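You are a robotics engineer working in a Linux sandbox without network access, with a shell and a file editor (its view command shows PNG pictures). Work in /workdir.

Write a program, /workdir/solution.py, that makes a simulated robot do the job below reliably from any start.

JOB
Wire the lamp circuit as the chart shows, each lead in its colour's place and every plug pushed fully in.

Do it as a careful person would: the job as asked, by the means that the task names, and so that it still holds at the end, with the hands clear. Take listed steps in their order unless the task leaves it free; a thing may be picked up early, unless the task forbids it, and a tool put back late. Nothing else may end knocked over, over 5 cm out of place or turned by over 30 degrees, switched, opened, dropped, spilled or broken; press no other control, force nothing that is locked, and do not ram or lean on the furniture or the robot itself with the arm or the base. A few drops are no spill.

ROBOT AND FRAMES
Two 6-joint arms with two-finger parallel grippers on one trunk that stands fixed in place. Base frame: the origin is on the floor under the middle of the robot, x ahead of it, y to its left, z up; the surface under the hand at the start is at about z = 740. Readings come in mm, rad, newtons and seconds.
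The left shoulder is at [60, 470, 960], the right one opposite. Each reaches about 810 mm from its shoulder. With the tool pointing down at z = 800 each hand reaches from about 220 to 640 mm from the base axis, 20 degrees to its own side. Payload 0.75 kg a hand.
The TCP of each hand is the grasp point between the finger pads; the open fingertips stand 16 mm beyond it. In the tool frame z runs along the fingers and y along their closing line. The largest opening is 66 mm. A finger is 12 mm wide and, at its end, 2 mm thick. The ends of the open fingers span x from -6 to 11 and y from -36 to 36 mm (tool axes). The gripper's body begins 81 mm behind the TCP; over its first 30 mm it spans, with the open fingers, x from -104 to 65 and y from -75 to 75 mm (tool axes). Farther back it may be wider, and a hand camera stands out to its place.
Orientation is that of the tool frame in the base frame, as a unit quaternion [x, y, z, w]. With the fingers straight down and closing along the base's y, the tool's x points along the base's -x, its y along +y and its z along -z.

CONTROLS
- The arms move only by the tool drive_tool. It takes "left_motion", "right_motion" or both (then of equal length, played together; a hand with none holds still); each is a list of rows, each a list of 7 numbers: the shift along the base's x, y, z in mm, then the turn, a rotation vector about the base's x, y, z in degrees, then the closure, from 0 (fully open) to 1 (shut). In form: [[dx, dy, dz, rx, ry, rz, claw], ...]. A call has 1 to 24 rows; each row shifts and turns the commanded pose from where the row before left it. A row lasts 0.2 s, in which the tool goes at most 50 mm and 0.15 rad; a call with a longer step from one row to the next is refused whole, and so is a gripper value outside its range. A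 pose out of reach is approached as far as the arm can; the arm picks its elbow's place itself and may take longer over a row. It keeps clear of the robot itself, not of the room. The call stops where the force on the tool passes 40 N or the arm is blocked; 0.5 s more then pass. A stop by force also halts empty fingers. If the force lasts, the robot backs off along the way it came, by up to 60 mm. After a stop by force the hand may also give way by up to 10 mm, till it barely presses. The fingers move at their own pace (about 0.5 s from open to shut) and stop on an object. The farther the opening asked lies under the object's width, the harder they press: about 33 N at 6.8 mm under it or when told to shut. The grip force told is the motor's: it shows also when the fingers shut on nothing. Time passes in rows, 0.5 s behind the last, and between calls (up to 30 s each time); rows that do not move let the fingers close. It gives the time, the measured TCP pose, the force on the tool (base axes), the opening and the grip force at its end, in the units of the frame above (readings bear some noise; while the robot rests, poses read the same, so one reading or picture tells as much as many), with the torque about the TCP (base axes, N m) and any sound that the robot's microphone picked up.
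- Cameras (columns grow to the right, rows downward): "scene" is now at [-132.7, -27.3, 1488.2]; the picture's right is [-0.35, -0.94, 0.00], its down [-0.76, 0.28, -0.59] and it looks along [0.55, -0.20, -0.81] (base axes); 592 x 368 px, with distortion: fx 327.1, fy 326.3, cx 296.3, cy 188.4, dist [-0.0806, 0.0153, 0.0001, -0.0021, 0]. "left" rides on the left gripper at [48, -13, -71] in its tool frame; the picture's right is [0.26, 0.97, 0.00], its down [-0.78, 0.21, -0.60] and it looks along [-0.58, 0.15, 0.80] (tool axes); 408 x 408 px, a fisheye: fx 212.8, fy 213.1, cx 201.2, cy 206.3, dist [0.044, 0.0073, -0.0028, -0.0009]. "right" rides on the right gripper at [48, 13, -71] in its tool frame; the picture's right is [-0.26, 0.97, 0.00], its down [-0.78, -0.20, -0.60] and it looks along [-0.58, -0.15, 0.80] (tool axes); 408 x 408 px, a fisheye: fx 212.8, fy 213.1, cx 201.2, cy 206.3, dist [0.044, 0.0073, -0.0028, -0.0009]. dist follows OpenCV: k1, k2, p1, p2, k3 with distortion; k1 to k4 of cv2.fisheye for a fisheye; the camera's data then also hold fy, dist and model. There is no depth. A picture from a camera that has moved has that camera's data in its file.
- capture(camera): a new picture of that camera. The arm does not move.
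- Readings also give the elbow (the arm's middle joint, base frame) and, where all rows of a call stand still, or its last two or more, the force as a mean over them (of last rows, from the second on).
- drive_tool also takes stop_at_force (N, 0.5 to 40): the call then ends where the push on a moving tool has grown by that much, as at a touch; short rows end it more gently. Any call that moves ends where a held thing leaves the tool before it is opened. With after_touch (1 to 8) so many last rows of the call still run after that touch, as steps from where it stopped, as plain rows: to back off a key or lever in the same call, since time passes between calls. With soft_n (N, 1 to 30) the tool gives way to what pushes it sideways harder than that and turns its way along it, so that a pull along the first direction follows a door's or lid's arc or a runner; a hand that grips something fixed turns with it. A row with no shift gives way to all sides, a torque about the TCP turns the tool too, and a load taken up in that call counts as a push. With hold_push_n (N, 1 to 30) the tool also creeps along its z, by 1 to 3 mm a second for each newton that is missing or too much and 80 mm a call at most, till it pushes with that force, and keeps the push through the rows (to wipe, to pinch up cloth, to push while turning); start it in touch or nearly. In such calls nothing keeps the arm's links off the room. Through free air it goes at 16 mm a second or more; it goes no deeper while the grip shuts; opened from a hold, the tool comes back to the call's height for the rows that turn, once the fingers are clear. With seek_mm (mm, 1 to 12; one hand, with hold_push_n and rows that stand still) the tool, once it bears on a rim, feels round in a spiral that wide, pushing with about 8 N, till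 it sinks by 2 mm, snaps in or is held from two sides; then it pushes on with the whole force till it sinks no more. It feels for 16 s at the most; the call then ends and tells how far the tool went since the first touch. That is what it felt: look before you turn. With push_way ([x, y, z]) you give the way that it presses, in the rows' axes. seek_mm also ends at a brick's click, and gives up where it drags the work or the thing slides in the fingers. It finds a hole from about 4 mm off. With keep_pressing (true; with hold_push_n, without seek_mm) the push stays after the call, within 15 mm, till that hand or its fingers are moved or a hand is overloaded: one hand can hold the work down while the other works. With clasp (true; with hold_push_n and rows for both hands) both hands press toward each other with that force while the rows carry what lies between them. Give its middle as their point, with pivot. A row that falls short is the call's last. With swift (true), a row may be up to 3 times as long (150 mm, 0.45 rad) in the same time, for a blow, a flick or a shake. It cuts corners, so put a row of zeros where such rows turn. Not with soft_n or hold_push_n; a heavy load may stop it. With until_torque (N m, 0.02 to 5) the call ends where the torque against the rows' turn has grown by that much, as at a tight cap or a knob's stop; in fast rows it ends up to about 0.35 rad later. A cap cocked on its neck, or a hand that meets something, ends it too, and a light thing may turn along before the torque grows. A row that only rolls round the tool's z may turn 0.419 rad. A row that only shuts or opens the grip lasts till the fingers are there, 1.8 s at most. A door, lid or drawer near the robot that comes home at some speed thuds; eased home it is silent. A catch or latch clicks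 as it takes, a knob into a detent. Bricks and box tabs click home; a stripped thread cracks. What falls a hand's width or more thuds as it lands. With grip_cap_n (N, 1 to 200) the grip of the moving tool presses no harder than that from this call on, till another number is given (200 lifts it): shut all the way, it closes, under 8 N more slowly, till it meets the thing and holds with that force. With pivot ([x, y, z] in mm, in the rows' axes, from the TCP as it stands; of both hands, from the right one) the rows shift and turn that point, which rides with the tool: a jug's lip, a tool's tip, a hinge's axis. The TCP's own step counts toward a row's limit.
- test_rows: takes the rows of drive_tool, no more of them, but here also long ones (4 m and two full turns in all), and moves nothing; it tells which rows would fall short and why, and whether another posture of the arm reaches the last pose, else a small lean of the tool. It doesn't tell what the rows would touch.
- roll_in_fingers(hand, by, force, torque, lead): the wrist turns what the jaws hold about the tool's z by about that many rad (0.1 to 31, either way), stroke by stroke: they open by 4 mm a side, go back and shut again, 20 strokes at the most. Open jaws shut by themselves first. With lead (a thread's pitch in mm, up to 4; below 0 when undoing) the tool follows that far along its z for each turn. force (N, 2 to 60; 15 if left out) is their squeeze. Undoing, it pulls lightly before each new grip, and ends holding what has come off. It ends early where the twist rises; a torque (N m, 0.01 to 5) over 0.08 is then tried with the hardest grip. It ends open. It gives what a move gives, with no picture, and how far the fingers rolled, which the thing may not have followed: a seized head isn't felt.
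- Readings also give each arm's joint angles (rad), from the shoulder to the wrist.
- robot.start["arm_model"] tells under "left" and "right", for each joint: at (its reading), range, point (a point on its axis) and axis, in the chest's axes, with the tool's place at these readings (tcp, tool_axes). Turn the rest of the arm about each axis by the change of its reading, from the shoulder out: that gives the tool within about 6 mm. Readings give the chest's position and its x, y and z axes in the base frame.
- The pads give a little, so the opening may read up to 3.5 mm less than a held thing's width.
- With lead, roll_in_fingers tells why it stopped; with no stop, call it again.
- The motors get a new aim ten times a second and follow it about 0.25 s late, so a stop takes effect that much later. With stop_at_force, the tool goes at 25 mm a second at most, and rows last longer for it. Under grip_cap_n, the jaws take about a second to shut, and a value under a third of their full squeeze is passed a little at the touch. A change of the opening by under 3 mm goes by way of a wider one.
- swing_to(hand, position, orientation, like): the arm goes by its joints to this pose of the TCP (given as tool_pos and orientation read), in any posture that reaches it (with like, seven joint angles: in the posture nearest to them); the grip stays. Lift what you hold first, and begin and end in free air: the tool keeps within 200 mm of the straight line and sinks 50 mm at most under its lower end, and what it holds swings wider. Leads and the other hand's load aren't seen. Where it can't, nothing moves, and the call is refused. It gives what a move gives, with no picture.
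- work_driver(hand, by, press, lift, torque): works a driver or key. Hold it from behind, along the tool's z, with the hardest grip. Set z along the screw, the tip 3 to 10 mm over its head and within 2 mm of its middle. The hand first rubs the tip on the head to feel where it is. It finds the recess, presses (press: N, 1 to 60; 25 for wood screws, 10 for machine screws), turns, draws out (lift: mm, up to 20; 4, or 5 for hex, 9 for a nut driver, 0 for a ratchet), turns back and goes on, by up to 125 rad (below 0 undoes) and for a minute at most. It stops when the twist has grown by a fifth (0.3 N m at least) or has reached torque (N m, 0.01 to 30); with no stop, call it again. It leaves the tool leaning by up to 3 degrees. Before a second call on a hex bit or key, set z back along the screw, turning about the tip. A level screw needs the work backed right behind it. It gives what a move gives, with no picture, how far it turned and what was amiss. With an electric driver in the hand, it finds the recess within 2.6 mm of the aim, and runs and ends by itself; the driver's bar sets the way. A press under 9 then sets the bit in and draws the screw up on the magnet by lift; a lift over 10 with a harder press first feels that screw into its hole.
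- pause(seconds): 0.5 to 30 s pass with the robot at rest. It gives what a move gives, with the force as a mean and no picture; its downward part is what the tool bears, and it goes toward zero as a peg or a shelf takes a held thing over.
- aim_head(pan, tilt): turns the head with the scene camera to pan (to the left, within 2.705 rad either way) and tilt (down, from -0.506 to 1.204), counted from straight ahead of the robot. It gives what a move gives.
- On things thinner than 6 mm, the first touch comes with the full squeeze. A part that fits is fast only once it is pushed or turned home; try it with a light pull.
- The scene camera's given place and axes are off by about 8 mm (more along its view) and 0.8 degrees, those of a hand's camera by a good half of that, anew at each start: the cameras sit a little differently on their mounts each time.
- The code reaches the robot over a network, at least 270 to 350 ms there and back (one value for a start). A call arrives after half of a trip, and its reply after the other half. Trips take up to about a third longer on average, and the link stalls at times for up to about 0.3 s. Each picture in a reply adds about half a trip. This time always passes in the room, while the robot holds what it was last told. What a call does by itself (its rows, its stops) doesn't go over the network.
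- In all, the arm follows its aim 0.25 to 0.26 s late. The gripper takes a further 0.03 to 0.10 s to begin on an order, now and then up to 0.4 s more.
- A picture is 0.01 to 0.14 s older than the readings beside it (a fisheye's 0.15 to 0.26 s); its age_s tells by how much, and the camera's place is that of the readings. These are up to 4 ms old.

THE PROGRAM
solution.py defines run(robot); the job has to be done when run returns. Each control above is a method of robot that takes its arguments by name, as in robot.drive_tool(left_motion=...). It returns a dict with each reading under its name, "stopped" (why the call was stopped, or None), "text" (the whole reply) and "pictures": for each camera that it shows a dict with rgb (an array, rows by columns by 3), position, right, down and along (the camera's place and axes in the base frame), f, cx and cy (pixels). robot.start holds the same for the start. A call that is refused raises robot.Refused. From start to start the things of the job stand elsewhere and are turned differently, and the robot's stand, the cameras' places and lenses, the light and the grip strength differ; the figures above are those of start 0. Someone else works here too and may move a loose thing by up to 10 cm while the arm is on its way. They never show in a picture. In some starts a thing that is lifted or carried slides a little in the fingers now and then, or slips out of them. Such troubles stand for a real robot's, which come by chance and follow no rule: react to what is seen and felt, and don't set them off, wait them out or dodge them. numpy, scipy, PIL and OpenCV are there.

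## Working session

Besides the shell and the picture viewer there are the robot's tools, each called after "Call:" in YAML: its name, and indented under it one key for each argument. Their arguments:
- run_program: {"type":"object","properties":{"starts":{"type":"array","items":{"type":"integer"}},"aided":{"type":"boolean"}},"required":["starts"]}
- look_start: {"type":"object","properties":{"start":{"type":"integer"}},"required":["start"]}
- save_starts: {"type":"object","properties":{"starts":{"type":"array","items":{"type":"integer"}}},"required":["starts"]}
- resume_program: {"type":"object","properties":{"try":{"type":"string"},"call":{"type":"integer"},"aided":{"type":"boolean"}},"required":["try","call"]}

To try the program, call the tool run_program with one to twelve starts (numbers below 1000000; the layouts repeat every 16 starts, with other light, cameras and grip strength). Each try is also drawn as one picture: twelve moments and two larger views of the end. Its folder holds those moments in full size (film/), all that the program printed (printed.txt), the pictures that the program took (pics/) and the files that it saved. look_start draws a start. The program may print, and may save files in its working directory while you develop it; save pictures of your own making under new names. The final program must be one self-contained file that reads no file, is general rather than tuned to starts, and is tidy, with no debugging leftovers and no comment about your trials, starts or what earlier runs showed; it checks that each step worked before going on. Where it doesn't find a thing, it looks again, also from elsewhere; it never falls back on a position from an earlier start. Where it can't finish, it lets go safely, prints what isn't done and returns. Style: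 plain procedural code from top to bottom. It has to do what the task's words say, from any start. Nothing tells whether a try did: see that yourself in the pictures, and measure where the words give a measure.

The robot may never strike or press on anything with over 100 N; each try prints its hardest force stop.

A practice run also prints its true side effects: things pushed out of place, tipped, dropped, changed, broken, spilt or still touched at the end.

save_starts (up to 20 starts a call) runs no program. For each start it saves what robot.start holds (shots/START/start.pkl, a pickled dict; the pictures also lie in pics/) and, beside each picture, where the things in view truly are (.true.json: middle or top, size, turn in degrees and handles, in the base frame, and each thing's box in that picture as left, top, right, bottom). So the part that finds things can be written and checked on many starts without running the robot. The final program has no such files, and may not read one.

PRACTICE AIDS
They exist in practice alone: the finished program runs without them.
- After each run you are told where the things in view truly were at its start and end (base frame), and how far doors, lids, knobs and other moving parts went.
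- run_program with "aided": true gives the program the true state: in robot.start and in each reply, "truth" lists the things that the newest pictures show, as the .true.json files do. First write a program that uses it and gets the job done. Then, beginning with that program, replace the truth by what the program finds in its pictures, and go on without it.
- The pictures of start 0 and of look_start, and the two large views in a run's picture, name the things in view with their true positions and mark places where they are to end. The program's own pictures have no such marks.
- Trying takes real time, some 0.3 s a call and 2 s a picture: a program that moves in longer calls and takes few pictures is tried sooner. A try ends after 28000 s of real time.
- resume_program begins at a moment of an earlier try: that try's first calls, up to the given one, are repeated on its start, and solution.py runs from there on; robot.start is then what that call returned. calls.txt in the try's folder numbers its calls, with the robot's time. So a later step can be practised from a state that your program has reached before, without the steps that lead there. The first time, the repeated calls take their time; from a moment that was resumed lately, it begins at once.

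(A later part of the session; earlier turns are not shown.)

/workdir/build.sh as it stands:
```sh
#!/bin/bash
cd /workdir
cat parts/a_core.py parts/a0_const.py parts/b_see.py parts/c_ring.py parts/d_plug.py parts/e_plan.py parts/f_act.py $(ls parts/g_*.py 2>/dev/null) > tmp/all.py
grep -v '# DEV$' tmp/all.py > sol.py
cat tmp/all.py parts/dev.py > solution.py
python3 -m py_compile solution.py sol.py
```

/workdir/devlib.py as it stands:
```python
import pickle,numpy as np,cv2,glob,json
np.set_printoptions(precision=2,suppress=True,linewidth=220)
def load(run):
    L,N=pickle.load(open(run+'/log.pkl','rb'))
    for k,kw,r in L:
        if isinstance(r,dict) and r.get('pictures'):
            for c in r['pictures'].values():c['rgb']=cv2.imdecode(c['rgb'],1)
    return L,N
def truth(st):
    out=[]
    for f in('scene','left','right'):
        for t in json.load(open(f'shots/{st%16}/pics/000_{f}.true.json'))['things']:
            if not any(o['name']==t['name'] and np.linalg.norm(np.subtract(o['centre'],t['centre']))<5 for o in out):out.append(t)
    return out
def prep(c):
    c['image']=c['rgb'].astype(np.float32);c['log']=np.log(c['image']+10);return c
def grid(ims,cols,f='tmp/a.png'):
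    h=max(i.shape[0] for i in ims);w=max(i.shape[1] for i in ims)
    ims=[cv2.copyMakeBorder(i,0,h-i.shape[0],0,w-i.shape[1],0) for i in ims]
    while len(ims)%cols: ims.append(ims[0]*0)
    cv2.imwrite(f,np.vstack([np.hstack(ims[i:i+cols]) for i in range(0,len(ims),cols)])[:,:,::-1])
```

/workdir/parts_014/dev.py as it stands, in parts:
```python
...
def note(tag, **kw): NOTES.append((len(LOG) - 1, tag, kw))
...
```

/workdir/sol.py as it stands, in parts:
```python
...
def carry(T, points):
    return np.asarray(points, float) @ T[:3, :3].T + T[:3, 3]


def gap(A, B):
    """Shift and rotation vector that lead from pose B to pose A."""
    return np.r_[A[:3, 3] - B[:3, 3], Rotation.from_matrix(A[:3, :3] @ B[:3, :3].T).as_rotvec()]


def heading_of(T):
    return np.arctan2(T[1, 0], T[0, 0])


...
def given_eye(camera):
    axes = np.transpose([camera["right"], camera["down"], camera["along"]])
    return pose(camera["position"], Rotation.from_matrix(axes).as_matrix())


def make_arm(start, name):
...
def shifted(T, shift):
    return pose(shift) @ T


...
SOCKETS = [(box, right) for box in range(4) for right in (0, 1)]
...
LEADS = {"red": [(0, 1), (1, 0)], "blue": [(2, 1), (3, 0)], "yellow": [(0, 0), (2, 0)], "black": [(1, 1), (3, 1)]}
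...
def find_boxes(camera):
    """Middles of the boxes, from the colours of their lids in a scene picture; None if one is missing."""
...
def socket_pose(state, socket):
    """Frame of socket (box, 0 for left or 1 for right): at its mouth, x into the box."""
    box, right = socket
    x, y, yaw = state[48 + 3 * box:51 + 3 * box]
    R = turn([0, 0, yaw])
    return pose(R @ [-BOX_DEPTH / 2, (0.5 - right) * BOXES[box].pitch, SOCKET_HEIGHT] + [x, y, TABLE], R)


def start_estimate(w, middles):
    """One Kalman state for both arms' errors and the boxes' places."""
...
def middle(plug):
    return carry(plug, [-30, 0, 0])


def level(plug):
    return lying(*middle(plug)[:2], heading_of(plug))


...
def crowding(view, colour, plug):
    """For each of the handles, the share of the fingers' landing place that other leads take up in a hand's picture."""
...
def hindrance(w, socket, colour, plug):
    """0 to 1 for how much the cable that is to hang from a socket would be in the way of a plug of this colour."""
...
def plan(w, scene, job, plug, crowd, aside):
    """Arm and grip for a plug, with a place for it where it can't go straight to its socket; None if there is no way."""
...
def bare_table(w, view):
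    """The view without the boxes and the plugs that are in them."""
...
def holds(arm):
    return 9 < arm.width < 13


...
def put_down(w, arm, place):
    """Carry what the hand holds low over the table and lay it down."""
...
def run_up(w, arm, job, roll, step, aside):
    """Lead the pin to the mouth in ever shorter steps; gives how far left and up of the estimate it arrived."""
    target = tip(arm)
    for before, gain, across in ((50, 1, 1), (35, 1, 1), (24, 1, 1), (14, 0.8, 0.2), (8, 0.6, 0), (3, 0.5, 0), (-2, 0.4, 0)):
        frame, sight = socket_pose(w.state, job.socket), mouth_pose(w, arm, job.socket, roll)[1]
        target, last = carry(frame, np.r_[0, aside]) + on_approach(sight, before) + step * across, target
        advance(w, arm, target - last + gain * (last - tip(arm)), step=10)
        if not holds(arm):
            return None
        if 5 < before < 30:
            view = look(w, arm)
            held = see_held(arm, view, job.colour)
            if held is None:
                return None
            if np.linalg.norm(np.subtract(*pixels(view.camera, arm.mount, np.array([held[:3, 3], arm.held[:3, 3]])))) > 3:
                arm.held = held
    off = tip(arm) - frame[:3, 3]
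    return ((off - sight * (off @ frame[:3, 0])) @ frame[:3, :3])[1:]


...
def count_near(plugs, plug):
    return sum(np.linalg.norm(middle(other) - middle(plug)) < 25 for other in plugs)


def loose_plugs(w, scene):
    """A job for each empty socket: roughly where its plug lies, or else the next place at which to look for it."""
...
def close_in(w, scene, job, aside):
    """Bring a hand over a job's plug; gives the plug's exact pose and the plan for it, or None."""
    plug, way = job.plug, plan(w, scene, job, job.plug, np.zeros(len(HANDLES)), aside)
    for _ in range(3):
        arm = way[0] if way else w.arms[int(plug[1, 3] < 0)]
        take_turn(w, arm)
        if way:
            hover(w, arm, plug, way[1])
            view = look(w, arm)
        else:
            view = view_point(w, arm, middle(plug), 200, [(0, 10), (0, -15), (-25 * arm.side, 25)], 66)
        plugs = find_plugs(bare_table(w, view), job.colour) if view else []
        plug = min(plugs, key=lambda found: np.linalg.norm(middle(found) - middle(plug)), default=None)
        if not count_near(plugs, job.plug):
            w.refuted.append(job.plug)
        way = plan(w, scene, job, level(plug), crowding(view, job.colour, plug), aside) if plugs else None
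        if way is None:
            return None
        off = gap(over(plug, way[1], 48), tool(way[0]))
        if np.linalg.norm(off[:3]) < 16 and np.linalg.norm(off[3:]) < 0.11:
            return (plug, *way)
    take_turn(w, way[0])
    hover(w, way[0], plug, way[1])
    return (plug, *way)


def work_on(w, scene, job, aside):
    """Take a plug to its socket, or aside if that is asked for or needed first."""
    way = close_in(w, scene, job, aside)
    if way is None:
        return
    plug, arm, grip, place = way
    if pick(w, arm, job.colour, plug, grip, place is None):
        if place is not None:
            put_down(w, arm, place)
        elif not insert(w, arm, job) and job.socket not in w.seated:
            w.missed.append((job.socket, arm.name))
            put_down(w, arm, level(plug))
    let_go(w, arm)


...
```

```bash
cd /workdir; python3 - <<'E'
s=open('parts/f_act.py').read()
s=s.replace('''        if not holds(arm):
            w.seated.remove(job.socket)
            return False
        push_home''','''        if arm.width < 9:
            w.seated.remove(job.socket)
            return False
        push_home''')
s=s.replace('''        plug = min(plugs, key=lambda found: np.linalg.norm(middle(found) - middle(plug)), default=None)
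        note('hover', plug=plug, crowd=plugs and crowding(view, job.colour, plug))  # DEV
        if not count_near(plugs, job.plug):
            w.refuted.append(job.plug)
''','''        if not count_near(plugs, plug):
            w.refuted.append(plug)
        plug = min(plugs, key=lambda found: np.linalg.norm(middle(found) - middle(plug)), default=None)
        note('hover', plug=plug, crowd=plugs and crowding(view, job.colour, plug))  # DEV
''')
s=s.replace('''            w.missed.append((job.socket, arm.name))
            put_down(w, arm, level(plug))
''','''            w.missed.append((job.socket, arm.name))
            if arm.width > 9:
                put_down(w, arm, level(plug))
''')
open('parts/f_act.py','w').write(s)
E
./build.sh
cat > rep.py <<'E'
from devlib import *
from sol import *
import sys
NM=('switch box','battery supply','ammeter','lamp box')
def tr(L,i):
    for j in range(i,-1,-1):
        if isinstance(L[j][2],dict) and L[j][2].get('truth'): return L[j][2]['truth']
def truetip(L,i,col,s):
    T=tr(L,i)
    if T is None: return None
    T=T['things'] if isinstance(T,dict) else T
    b=[t for t in T if t['name']==NM[s[0]]];P=[t for t in T if t['name']==col+' banana plug']
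    if not b or not P:return None
    st=np.zeros(60);st[48+3*s[0]:51+3*s[0]]=b[0]['centre'][:2]+[np.radians(b[0]['yaw']+90)];F=socket_pose(st,s)
    p=min(P,key=lambda t:np.linalg.norm(F[:3,3]-[25,0,0]-t['centre']));h=np.radians(p['yaw']+90)
    return carry(np.linalg.inv(F),p['centre']+29.5*np.array([np.cos(h),np.sin(h),0])).round(1),p['yaw']-b[0]['yaw'],b[0]['centre'][:2]+[b[0]['yaw']+90]
def relsock(L,i,col,s):
    t=truetip(L,i,col,s)
    return '' if t is None else 'true tip %s yaw %d box %s'%t
r1=lambda x:np.round(x,1).tolist()
ph=lambda p:None if p is None else r1(np.r_[middle(p),np.degrees(heading_of(p))])
gr=lambda g:(round(np.degrees(np.arcsin(g[0,2]))),-g[0,3])
if __name__=='__main__':
    L,N=load('runs/'+sys.argv[1]);want=[int(a) for a in sys.argv[2:]];n=-1;col=None
    for i,tag,k in N:
        if tag=='plan':n+=1;col,s=k['colour'],k['socket']
        if n not in want:continue
        if tag=='plan':print('==',n,i,col,s,k['aside'],ph(k['plug']))
        elif tag=='aim':print(' aim',k['arm'],k['way'] and (gr(k['way'][0]),ph(k['way'][1])))
        elif tag=='way':print(' way',k['arm'],gr(k['grip']),ph(k['place']))
        elif tag=='look':print('  look',i,k['seen'],r1(socket_pose(k['state'],s)[:2,3]),relsock(L,i,col,s) if k['held'] is not None or k['tool'][2,3]>780 else '')
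        elif tag=='hover':print(' hover',ph(k['plug']),np.round(k['crowd'],3).tolist())
        elif tag=='down':print(' down',r1(k['e']),r1(k['rot']*57.3),r1(k['f']))
        elif tag=='fit':print(' fit %.2f'%k['share'],ph(k['plug']),np.round(k['crowd'],3).tolist())
        elif tag=='shut':print(' shut',k['width'],r1(k['held'][:3,3]))
        elif tag=='held':print(' held %.2f'%k['share'],r1((np.linalg.inv(k['before'])@k['held'])[:3,3]),r1(gap(np.linalg.inv(k['before'])@k['held'],np.eye(4))[3:]*57.3))
        elif tag=='run':print(' run',k['before'],r1(k['e']),r1(k['f']),r1(k['rot']*57.3) if k['before']<1 else '')
        elif tag=='push':print(' push d%.1f f%.1f'%(k['depth'],k['felt']),r1(k['side']),r1(k['f']),L[i][2]['stopped'] or '')
        elif tag=='seat':print(' seat %.2f bare %.1f'%(k['share'],k['bare']),ph(k['plug']),r1(k['off']*[1,1,1,57,57,57]))
        elif tag=='regrip':print(' regrip',r1(k['off']*[1,1,1,57,57,57]))
        elif tag=='survey':print(' survey',i,r1(k['moved'].ravel()))
        else:print(' ',tag,i,{a:(np.round(b,2).tolist() if isinstance(b,(np.ndarray,float)) else b) for a,b in k.items()})
E
cat > res.py <<'E'
from rep import *
for run in sys.argv[1:]:
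    L,N=load('runs/'+run);n=-1;out=[];mv=0
    for i,t,k in N:
        if t=='plan':n+=1;p=(n,i,k['colour'],k['socket']);pk=0;arm='-';seat=[];asd='*'*k['aside']
        if t=='aim':arm=k['arm'][0]
        if t=='poke':pk+=1
        if t=='survey':mv=max(mv,np.linalg.norm(k['moved'],axis=1).max())
        if t=='seat':tt=truetip(L,i,*p[2:]);seat.append('%s/%.0f'%('?' if tt is None else '%.0f'%(16.5-tt[0][0]),k['bare'])+'~'*int(k['share']<0.35))
        if t=='result':out.append('%d:%d %s%d%d%s%s %s%s %s'%(p[0],p[1],p[2][:3],*p[3],arm,asd,k['result'],'(%d)'%pk if pk>1 else '',','.join(seat).replace('-0','0')))
    print(run,len(L),'mv%.0f'%mv,' | '.join(out))
E
python3 - <<'E'
# offline smoke test of the planner on a logged overview
from rep import *
import sol,time
L,N=load('runs/014_start6')
w=SimpleNamespace(arms=[make_arm(L[0][2],n) for n in('left','right')],seated={(0,1),(1,0),(0,0),(2,1),(3,0),(3,1)},refuted=[],missed=[],tries=dict.fromkeys(SOCKETS,0))
w.chart={s:c for c,ss in LEADS.items() for s in ss}
cam=prep(L[308][2]['pictures']['scene']);m=find_boxes(cam);start_estimate(w,m)
w.state[:]=[k for i,t,k in N if t=='look' and i<308][-1]['state']
boxes=w.state[48:].reshape(4,3)[:,:2];off=np.median(boxes-m,0);print(m+off-boxes)
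scene=bare_table(w,SimpleNamespace(camera=cam,eye=shifted(given_eye(cam),np.r_[off,0]),mask=np.ones((368,592),np.float32)))
jobs=loose_plugs(w,scene);print([(j.colour,ph(j.plug)) for j in jobs],socket_pose(w.state,(1,1))[:2,3])
print([[hindrance(w,j.socket,o.colour,o.plug) for o in jobs] for j in jobs])
for j in jobs:
    t=time.time();a,g,p=plan(w,scene,j,j.plug,np.zeros(4),True);print(a.name,gr(g),ph(p),time.time()-t)
E
```

```text
[[ 1.04  5.91]
 [-6.3   0.42]
 [ 2.23 -0.42]
 [-1.04 -1.63]]
[('yellow', [419.5, -8.8, 746.0, 0.0]), ('black', [422.5, -76.3, 746.0, -10.0])] [541.77  32.22]
[[0.0, np.float64(1.0)], [np.float64(1.0), 0.0]]
right (20, np.float64(36.0)) [379.5, -8.8, 746.0, 0.0] 1.2182741165161133
right (20, np.float64(36.0)) [406.5, -92.3, 746.0, 0.0] 1.0386152267456055
```

Call:
run_program:
  starts: [0,1,6,15,4,3,2,7]
  aided: true

```text
start 0: the program ran to its end; ended at 750 s after 539 calls; force stops 0; side effects: none; picture: runs/015_start0/film.png
truly, at the start (base frame, mm): red test lead middle [275.0, 137.0, 743.0]; red banana plug middle [364.0, 204.0, 746.0], turned -99.0 degrees; red banana plug middle [338.0, 46.0, 746.0], turned -99.0 degrees; yellow test lead middle [247.0, 108.0, 742.0]; yellow banana plug middle [356.0, 237.0, 746.0], turned -89.0 degrees; yellow banana plug middle [360.0, -17.0, 746.0], turned -89.0 degrees; blue test lead middle [277.0, -165.0, 743.0]; blue banana plug middle [374.0, -111.0, 746.0], turned -107.0 degrees; blue banana plug middle [326.0, -264.0, 746.0], turned -107.0 degrees; black test lead middle [266.0, -192.0, 742.0]; black banana plug middle [381.0, -68.0, 746.0], turned -92.0 degrees; black banana plug middle [373.0, -322.0, 746.0], turned -92.0 degrees; battery supply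 middle [493.0, 55.0, 795.0], turned -92.0 degrees; switch box middle [500.0, 197.0, 780.0], turned -90.0 degrees; ammeter middle [500.0, -100.0, 802.0], turned -90.0 degrees; lamp box middle [500.0, -242.0, 800.0], turned -90.0 degrees
truly, at the end (base frame, mm): red test lead middle [344.0, 125.0, 771.0]; red banana plug middle [428.0, 175.0, 782.0], turned -90.0 degrees; red banana plug middle [427.0, 77.0, 782.0], turned -89.0 degrees; yellow test lead middle [328.0, 72.0, 755.0]; yellow banana plug middle [428.0, 219.0, 782.0], turned -90.0 degrees; yellow banana plug middle [427.0, -76.0, 782.0], turned -90.0 degrees; blue test lead middle [344.0, -172.0, 771.0]; blue banana plug middle [427.0, -124.0, 782.0], turned -90.0 degrees; blue banana plug middle [428.0, -220.0, 782.0], turned -90.0 degrees; black test lead middle [327.0, -116.0, 757.0]; black banana plug middle [427.0, 29.0, 782.0], turned -89.0 degrees; black banana plug middle [428.0, -264.0, 782.0], turned -90.0 degrees; red t-shirt middle [506.0, -569.0, 774.0]; lamp box middle [501.0, -242.0, 800.0], turned -90.0 degrees; switch box middle [501.0, 197.0, 780.0], turned -90.0 degrees; ammeter middle [500.0, -100.0, 802.0], turned -90.0 degrees
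cpu 94

start 1: the program ran to its end; ended at 950 s after 611 calls; force stops 0; side effects: none; picture: runs/015_start1/film.png
truly, at the start (base frame, mm): red test lead middle [305.0, 253.0, 743.0]; red banana plug middle [402.0, 307.0, 746.0], turned -107.0 degrees; red banana plug middle [355.0, 154.0, 746.0], turned -107.0 degrees; yellow test lead middle [270.0, 241.0, 742.0]; yellow banana plug middle [392.0, 357.0, 746.0], turned -95.0 degrees; yellow banana plug middle [368.0, 104.0, 746.0], turned -95.0 degrees; blue test lead middle [305.0, -104.0, 743.0]; blue banana plug middle [368.0, -12.0, 746.0], turned -80.0 degrees; blue banana plug middle [394.0, -170.0, 746.0], turned -80.0 degrees; black test lead middle [277.0, -22.0, 742.0]; black banana plug middle [435.0, 36.0, 746.0], turned -119.0 degrees; black banana plug middle [313.0, -187.0, 746.0], turned -119.0 degrees; switch box middle [544.0, 303.0, 780.0], turned -85.0 degrees; ammeter middle [545.0, 4.0, 802.0], turned -91.0 degrees; lamp box middle [548.0, -141.0, 800.0], turned -93.0 degrees; battery supply middle [550.0, 155.0, 795.0], turned -90.0 degrees
truly, at the end (base frame, mm): red test lead middle [395.0, 233.0, 771.0]; red banana plug middle [478.0, 286.0, 782.0], turned -90.0 degrees; red banana plug middle [478.0, 180.0, 782.0], turned -90.0 degrees; yellow test lead middle [369.0, 213.0, 756.0]; yellow banana plug middle [478.0, 329.0, 782.0], turned -90.0 degrees; yellow banana plug middle [471.0, 55.0, 782.0], turned -105.0 degrees; blue test lead middle [404.0, 21.0, 774.0]; blue banana plug middle [458.0, 9.0, 782.0], turned -106.0 degrees; blue banana plug middle [477.0, -67.0, 782.0], turned -117.0 degrees; black test lead middle [361.0, -15.0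, 759.0]; black banana plug middle [477.0, 132.0, 782.0], turned -90.0 degrees; black banana plug middle [458.0, -107.0, 782.0], turned -116.0 degrees; red t-shirt middle [556.0, -469.0, 774.0]; switch box middle [551.0, 307.0, 780.0], turned -90.0 degrees; battery supply middle [550.0, 155.0, 795.0], turned -90.0 degrees
cpu 152

start 6: the program ran to its end; ended at 790 s after 536 calls; force stops 0; side effects: none; picture: runs/015_start6/film.png
truly, at the start (base frame, mm): red test lead middle [381.0, 89.0, 743.0]; red banana plug middle [410.0, 196.0, 746.0], turned -61.0 degrees; red banana plug middle [487.0, 56.0, 746.0], turned -61.0 degrees; yellow test lead middle [338.0, 141.0, 742.0]; yellow banana plug middle [472.0, 243.0, 746.0], turned -101.0 degrees; yellow banana plug middle [422.0, -6.0, 746.0], turned -101.0 degrees; blue test lead middle [360.0, -170.0, 743.0]; blue banana plug middle [465.0, -133.0, 746.0], turned -117.0 degrees; blue banana plug middle [392.0, -276.0, 746.0], turned -117.0 degrees; black test lead middle [337.0, -220.0, 742.0]; black banana plug middle [422.0, -74.0, 746.0], turned -79.0 degrees; black banana plug middle [470.0, -324.0, 746.0], turned -79.0 degrees; battery supply middle [600.0, 55.0, 795.0], turned -90.0 degrees; switch box middle [593.0, 194.0, 780.0], turned -84.0 degrees; ammeter middle [591.0, -94.0, 802.0], turned -90.0 degrees
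truly, at the end (base frame, mm): red test lead middle [445.0, 128.0, 771.0]; red banana plug middle [528.0, 177.0, 782.0], turned -90.0 degrees; red banana plug middle [528.0, 79.0, 782.0], turned -90.0 degrees; yellow test lead middle [429.0, 77.0, 756.0]; yellow banana plug middle [528.0, 221.0, 782.0], turned -90.0 degrees; yellow banana plug middle [528.0, -71.0, 782.0], turned -90.0 degrees; blue test lead middle [445.0, -168.0, 770.0]; blue banana plug middle [528.0, -119.0, 782.0], turned -90.0 degrees; blue banana plug middle [528.0, -219.0, 782.0], turned -90.0 degrees; black test lead middle [428.0, -114.0, 757.0]; black banana plug middle [528.0, 31.0, 782.0], turned -90.0 degrees; black banana plug middle [528.0, -263.0, 782.0], turned -90.0 degrees; red t-shirt middle [606.0, -569.0, 774.0]; lamp box middle [601.0, -241.0, 800.0], turned -90.0 degrees
cpu 107

start 15: the program ran to its end; ended at 1058 s after 707 calls; force stops 0; side effects: none; picture: runs/015_start15/film.png
truly, at the start (base frame, mm): red test lead middle [257.0, 80.0, 743.0]; red banana plug middle [356.0, 129.0, 746.0], turned -110.0 degrees; red banana plug middle [302.0, -21.0, 746.0], turned -110.0 degrees; yellow test lead middle [222.0, 82.0, 742.0]; yellow banana plug middle [356.0, 185.0, 746.0], turned -101.0 degrees; yellow banana plug middle [306.0, -65.0, 746.0], turned -101.0 degrees; blue test lead middle [280.0, -242.0, 743.0]; blue banana plug middle [361.0, -167.0, 746.0], turned -94.0 degrees; blue banana plug middle [351.0, -326.0, 746.0], turned -94.0 degrees; black test lead middle [210.0, -236.0, 742.0]; black banana plug middle [334.0, -121.0, 746.0], turned -96.0 degrees; black banana plug middle [307.0, -374.0, 746.0], turned -96.0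 degrees; battery supply middle [500.0, 5.0, 795.0], turned -90.0 degrees; ammeter middle [493.0, -148.0, 802.0], turned -95.0 degrees; switch box middle [500.0, 147.0, 780.0], turned -90.0 degrees; lamp box middle [494.0, -299.0, 800.0], turned -96.0 degrees
truly, at the end (base frame, mm): red test lead middle [341.0, 82.0, 766.0]; red banana plug middle [428.0, 125.0, 782.0], turned -90.0 degrees; red banana plug middle [420.0, 29.0, 781.0], turned -88.0 degrees; yellow test lead middle [331.0, 22.0, 756.0]; yellow banana plug middle [428.0, 169.0, 782.0], turned -90.0 degrees; yellow banana plug middle [425.0, -133.0, 782.0], turned -91.0 degrees; blue test lead middle [345.0, -232.0, 771.0]; blue banana plug middle [427.0, -181.0, 782.0], turned -90.0 degrees; blue banana plug middle [428.0, -287.0, 782.0], turned -90.0 degrees; black test lead middle [331.0, -173.0, 756.0]; black banana plug middle [428.0, -19.0, 782.0], turned -89.0 degrees; black banana plug middle [428.0, -331.0, 782.0], turned -90.0 degrees; lamp box middle [501.0, -309.0, 800.0], turned -90.0 degrees; red t-shirt middle [506.0, -619.0, 774.0]; switch box middle [501.0, 147.0, 780.0], turned -90.0 degrees
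Not done: the red plug is not fully in the supply.
cpu 135

start 4: the program ran to its end; ended at 827 s after 597 calls; force stops 0; side effects: none; picture: runs/015_start4/film.png
truly, at the start (base frame, mm): red test lead middle [311.0, 145.0, 743.0]; red banana plug middle [396.0, 217.0, 746.0], turned -96.0 degrees; red banana plug middle [378.0, 57.0, 746.0], turned -96.0 degrees; yellow test lead middle [278.0, 135.0, 742.0]; yellow banana plug middle [380.0, 270.0, 746.0], turned -86.0 degrees; yellow banana plug middle [398.0, 16.0, 746.0], turned -86.0 degrees; blue test lead middle [301.0, -168.0, 743.0]; blue banana plug middle [354.0, -71.0, 746.0], turned -75.0 degrees; blue banana plug middle [396.0, -226.0, 746.0], turned -75.0 degrees; black test lead middle [234.0, -164.0, 742.0]; black banana plug middle [336.0, -29.0, 746.0], turned -86.0 degrees; black banana plug middle [353.0, -283.0, 746.0], turned -86.0 degrees; battery supply middle [548.0, 53.0, 795.0], turned -92.0 degrees; switch box middle [543.0, 197.0, 780.0], turned -92.0 degrees; ammeter middle [548.0, -103.0, 802.0], turned -89.0 degrees; lamp box middle [550.0, -242.0, 800.0], turned -90.0 degrees
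truly, at the end (base frame, mm): red test lead middle [395.0, 126.0, 770.0]; red banana plug middle [478.0, 175.0, 782.0], turned -90.0 degrees; red banana plug middle [478.0, 77.0, 782.0], turned -90.0 degrees; yellow test lead middle [379.0, 72.0, 756.0]; yellow banana plug middle [478.0, 219.0, 782.0], turned -90.0 degrees; yellow banana plug middle [478.0, -78.0, 782.0], turned -90.0 degrees; blue test lead middle [394.0, -172.0, 772.0]; blue banana plug middle [478.0, -126.0, 782.0], turned -90.0 degrees; blue banana plug middle [478.0, -220.0, 782.0], turned -90.0 degrees; black test lead middle [378.0, -118.0, 756.0]; black banana plug middle [476.0, 29.0, 782.0], turned -90.0 degrees; black banana plug middle [478.0, -264.0, 782.0], turned -90.0 degrees; red t-shirt middle [556.0, -569.0, 774.0]; lamp box middle [551.0, -242.0, 800.0], turned -90.0 degrees; switch box middle [551.0, 197.0, 780.0], turned -90.0 degrees
cpu 100

start 3: the program ran to its end; ended at 803 s after 513 calls; force stops 0; side effects: none; picture: runs/015_start3/film.png
truly, at the start (base frame, mm): red test lead middle [278.0, 92.0, 743.0]; red banana plug middle [367.0, 158.0, 746.0], turned -100.0 degrees; red banana plug middle [340.0, 0.0, 746.0], turned -100.0 degrees; yellow test lead middle [253.0, 68.0, 742.0]; yellow banana plug middle [348.0, 207.0, 746.0], turned -83.0 degrees; yellow banana plug middle [378.0, -45.0, 746.0], turned -83.0 degrees; blue test lead middle [288.0, -233.0, 743.0]; blue banana plug middle [367.0, -155.0, 746.0], turned -91.0 degrees; blue banana plug middle [363.0, -315.0, 746.0], turned -91.0 degrees; black test lead middle [261.0, -259.0, 742.0]; black banana plug middle [362.0, -123.0, 746.0], turned -86.0 degrees; black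 banana plug middle [381.0, -377.0, 746.0], turned -86.0 degrees; battery supply middle [500.0, 5.0, 795.0], turned -90.0 degrees; ammeter middle [493.0, -151.0, 802.0], turned -94.0 degrees; switch box middle [496.0, 155.0, 780.0], turned -92.0 degrees; lamp box middle [500.0, -292.0, 800.0], turned -90.0 degrees
truly, at the end (base frame, mm): red test lead middle [345.0, 80.0, 771.0]; red banana plug middle [428.0, 132.0, 782.0], turned -90.0 degrees; red banana plug middle [428.0, 29.0, 782.0], turned -90.0 degrees; yellow test lead middle [331.0, 23.0, 756.0]; yellow banana plug middle [428.0, 175.0, 782.0], turned -90.0 degrees; yellow banana plug middle [428.0, -130.0, 782.0], turned -90.0 degrees; blue test lead middle [344.0, -222.0, 772.0]; blue banana plug middle [428.0, -178.0, 782.0], turned -91.0 degrees; blue banana plug middle [428.0, -270.0, 782.0], turned -90.0 degrees; black test lead middle [281.0, -214.0, 751.0]; black banana plug middle [361.0, -124.0, 746.0], turned -104.0 degrees; black banana plug middle [428.0, -314.0, 782.0], turned -90.0 degrees; lamp box middle [501.0, -292.0, 800.0], turned -90.0 degrees; red t-shirt middle [506.0, -619.0, 774.0]; ammeter middle [501.0, -154.0, 802.0], turned -90.0 degrees; switch box middle [501.0, 153.0, 780.0], turned -90.0 degrees
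Not done: the black plug is not fully in the supply.
cpu 99

start 2: the program ran to its end; ended at 1242 s after 825 calls; force stops 1, the hardest at 40 N; side effects: none; picture: runs/015_start2/film.png
truly, at the start (base frame, mm): red test lead middle [399.0, 180.0, 743.0]; red banana plug middle [482.0, 253.0, 746.0], turned -94.0 degrees; red banana plug middle [469.0, 94.0, 746.0], turned -94.0 degrees; yellow test lead middle [360.0, 173.0, 742.0]; yellow banana plug middle [457.0, 311.0, 746.0], turned -84.0 degrees; yellow banana plug middle [484.0, 58.0, 746.0], turned -84.0 degrees; blue test lead middle [379.0, -108.0, 743.0]; blue banana plug middle [476.0, -54.0, 746.0], turned -107.0 degrees; blue banana plug middle [429.0, -207.0, 746.0], turned -107.0 degrees; black test lead middle [334.0, -122.0, 742.0]; black banana plug middle [443.0, 6.0, 746.0], turned -89.0 degrees; black banana plug middle [447.0, -248.0, 746.0], turned -89.0 degrees; switch box middle [590.0, 254.0, 780.0], turned -87.0 degrees; battery supply middle [600.0, 105.0, 795.0], turned -90.0 degrees; ammeter middle [600.0, -50.0, 802.0], turned -90.0 degrees; lamp box middle [592.0, -190.0, 800.0], turned -91.0 degrees
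truly, at the end (base frame, mm): red test lead middle [446.0, 182.0, 769.0]; red banana plug middle [528.0, 236.0, 782.0], turned -90.0 degrees; red banana plug middle [528.0, 129.0, 782.0], turned -90.0 degrees; yellow test lead middle [430.0, 126.0, 757.0]; yellow banana plug middle [528.0, 280.0, 782.0], turned -90.0 degrees; yellow banana plug middle [528.0, -26.0, 782.0], turned -90.0 degrees; blue test lead middle [445.0, -122.0, 771.0]; blue banana plug middle [528.0, -74.0, 782.0], turned -90.0 degrees; blue banana plug middle [528.0, -170.0, 782.0], turned -90.0 degrees; black test lead middle [422.0, -83.0, 752.0]; black banana plug middle [492.0, 0.0, 749.0], turned -127.0 degrees; black banana plug middle [528.0, -214.0, 782.0], turned -90.0 degrees; red t-shirt middle [606.0, -519.0, 774.0]; switch box middle [600.0, 258.0, 780.0], turned -90.0 degrees
Not done: the black plug is not fully in the supply.
cpu 134

start 7: the program ran to its end; ended at 684 s after 467 calls; force stops 0; side effects: none; picture: runs/015_start7/film.png
truly, at the start (base frame, mm): red test lead middle [303.0, 95.0, 743.0]; red banana plug middle [382.0, 173.0, 746.0], turned -92.0 degrees; red banana plug middle [378.0, 13.0, 746.0], turned -92.0 degrees; yellow test lead middle [270.0, 102.0, 742.0]; yellow banana plug middle [386.0, 225.0, 746.0], turned -92.0 degrees; yellow banana plug middle [377.0, -29.0, 746.0], turned -92.0 degrees; blue test lead middle [207.0, -214.0, 745.0]; blue banana plug middle [283.0, -132.0, 746.0], turned -88.0 degrees; blue banana plug middle [284.0, -292.0, 746.0], turned -88.0 degrees; black test lead middle [252.0, -201.0, 742.0]; black banana plug middle [365.0, -76.0, 746.0], turned -91.0 degrees; black banana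 plug middle [360.0, -330.0, 746.0], turned -91.0 degrees; battery supply middle [500.0, 5.0, 795.0], turned -90.0 degrees; switch box middle [487.0, 150.0, 780.0], turned -90.0 degrees; ammeter middle [500.0, -150.0, 802.0], turned -90.0 degrees; lamp box middle [500.0, -292.0, 800.0], turned -90.0 degrees
truly, at the end (base frame, mm): red test lead middle [345.0, 81.0, 770.0]; red banana plug middle [428.0, 133.0, 782.0], turned -91.0 degrees; red banana plug middle [428.0, 29.0, 782.0], turned -90.0 degrees; yellow test lead middle [330.0, 26.0, 756.0]; yellow banana plug middle [428.0, 177.0, 782.0], turned -90.0 degrees; yellow banana plug middle [428.0, -126.0, 782.0], turned -91.0 degrees; blue test lead middle [345.0, -221.0, 771.0]; blue banana plug middle [428.0, -174.0, 782.0], turned -90.0 degrees; blue banana plug middle [428.0, -270.0, 782.0], turned -90.0 degrees; black test lead middle [329.0, -167.0, 755.0]; black banana plug middle [428.0, -19.0, 782.0], turned -90.0 degrees; black banana plug middle [428.0, -314.0, 782.0], turned -90.0 degrees; lamp box middle [501.0, -292.0, 800.0], turned -90.0 degrees; red t-shirt middle [506.0, -619.0, 774.0]; switch box middle [500.0, 154.0, 780.0], turned -90.0 degrees; ammeter middle [501.0, -150.0, 802.0], turned -90.0 degrees
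cpu 81
```

```bash
cd /workdir; ls; ls parts runs; wc -l parts/*; cat build.sh
```

```text
__pycache__
an1.py
an10.py
an11.py
an12.py
an13.py
an14.py
an15.py
an16.py
an17.py
an18.py
an19.py
an2.py
an20.py
an3.py
an4.py
an5.py
an6.py
an7.py
an8.py
an9.py
box_moves.py
build.sh
devlib.py
exp_head.py
fin.py
fing.py
fit0.py
lib0.py
mont.py
parts
parts_014
pics
pics_of.py
rep.py
res.py
runs
shots
sol.py
solution.py
start0
t1.py
tmp
parts:
a0_const.py
a_core.py
b_see.py
c_ring.py
d_plug.py
dev.py
e_plan.py
f_act.py
t_ctl.py

runs:
002_start1
003_start0
004_start5
005_start5
006_start5
007_start15
007_start5
007_start8
008_start5
009_start5
010_start15
010_start5
011_start5
012_start0
012_start1
012_start11
012_start12
012_start13
012_start14
012_start2
012_start3
012_start4
012_start6
012_start7
012_start9
013_start0
013_start15
013_start5
014_start0
014_start1
014_start14
014_start15
014_start5
014_start6
015_start0
015_start1
015_start15
015_start2
015_start3
015_start4
015_start6
015_start7
   37 parts/a0_const.py
  154 parts/a_core.py
  162 parts/b_see.py
  129 parts/c_ring.py
  185 parts/d_plug.py
   27 parts/dev.py
  124 parts/e_plan.py
  483 parts/f_act.py
   11 parts/t_ctl.py
 1312 total
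#!/bin/bash
cd /workdir
cat parts/a_core.py parts/a0_const.py parts/b_see.py parts/c_ring.py parts/d_plug.py parts/e_plan.py parts/f_act.py $(ls parts/g_*.py 2>/dev/null) > tmp/all.py
grep -v '# DEV$' tmp/all.py > sol.py
cat tmp/all.py parts/dev.py > solution.py
python3 -m py_compile solution.py sol.py
```

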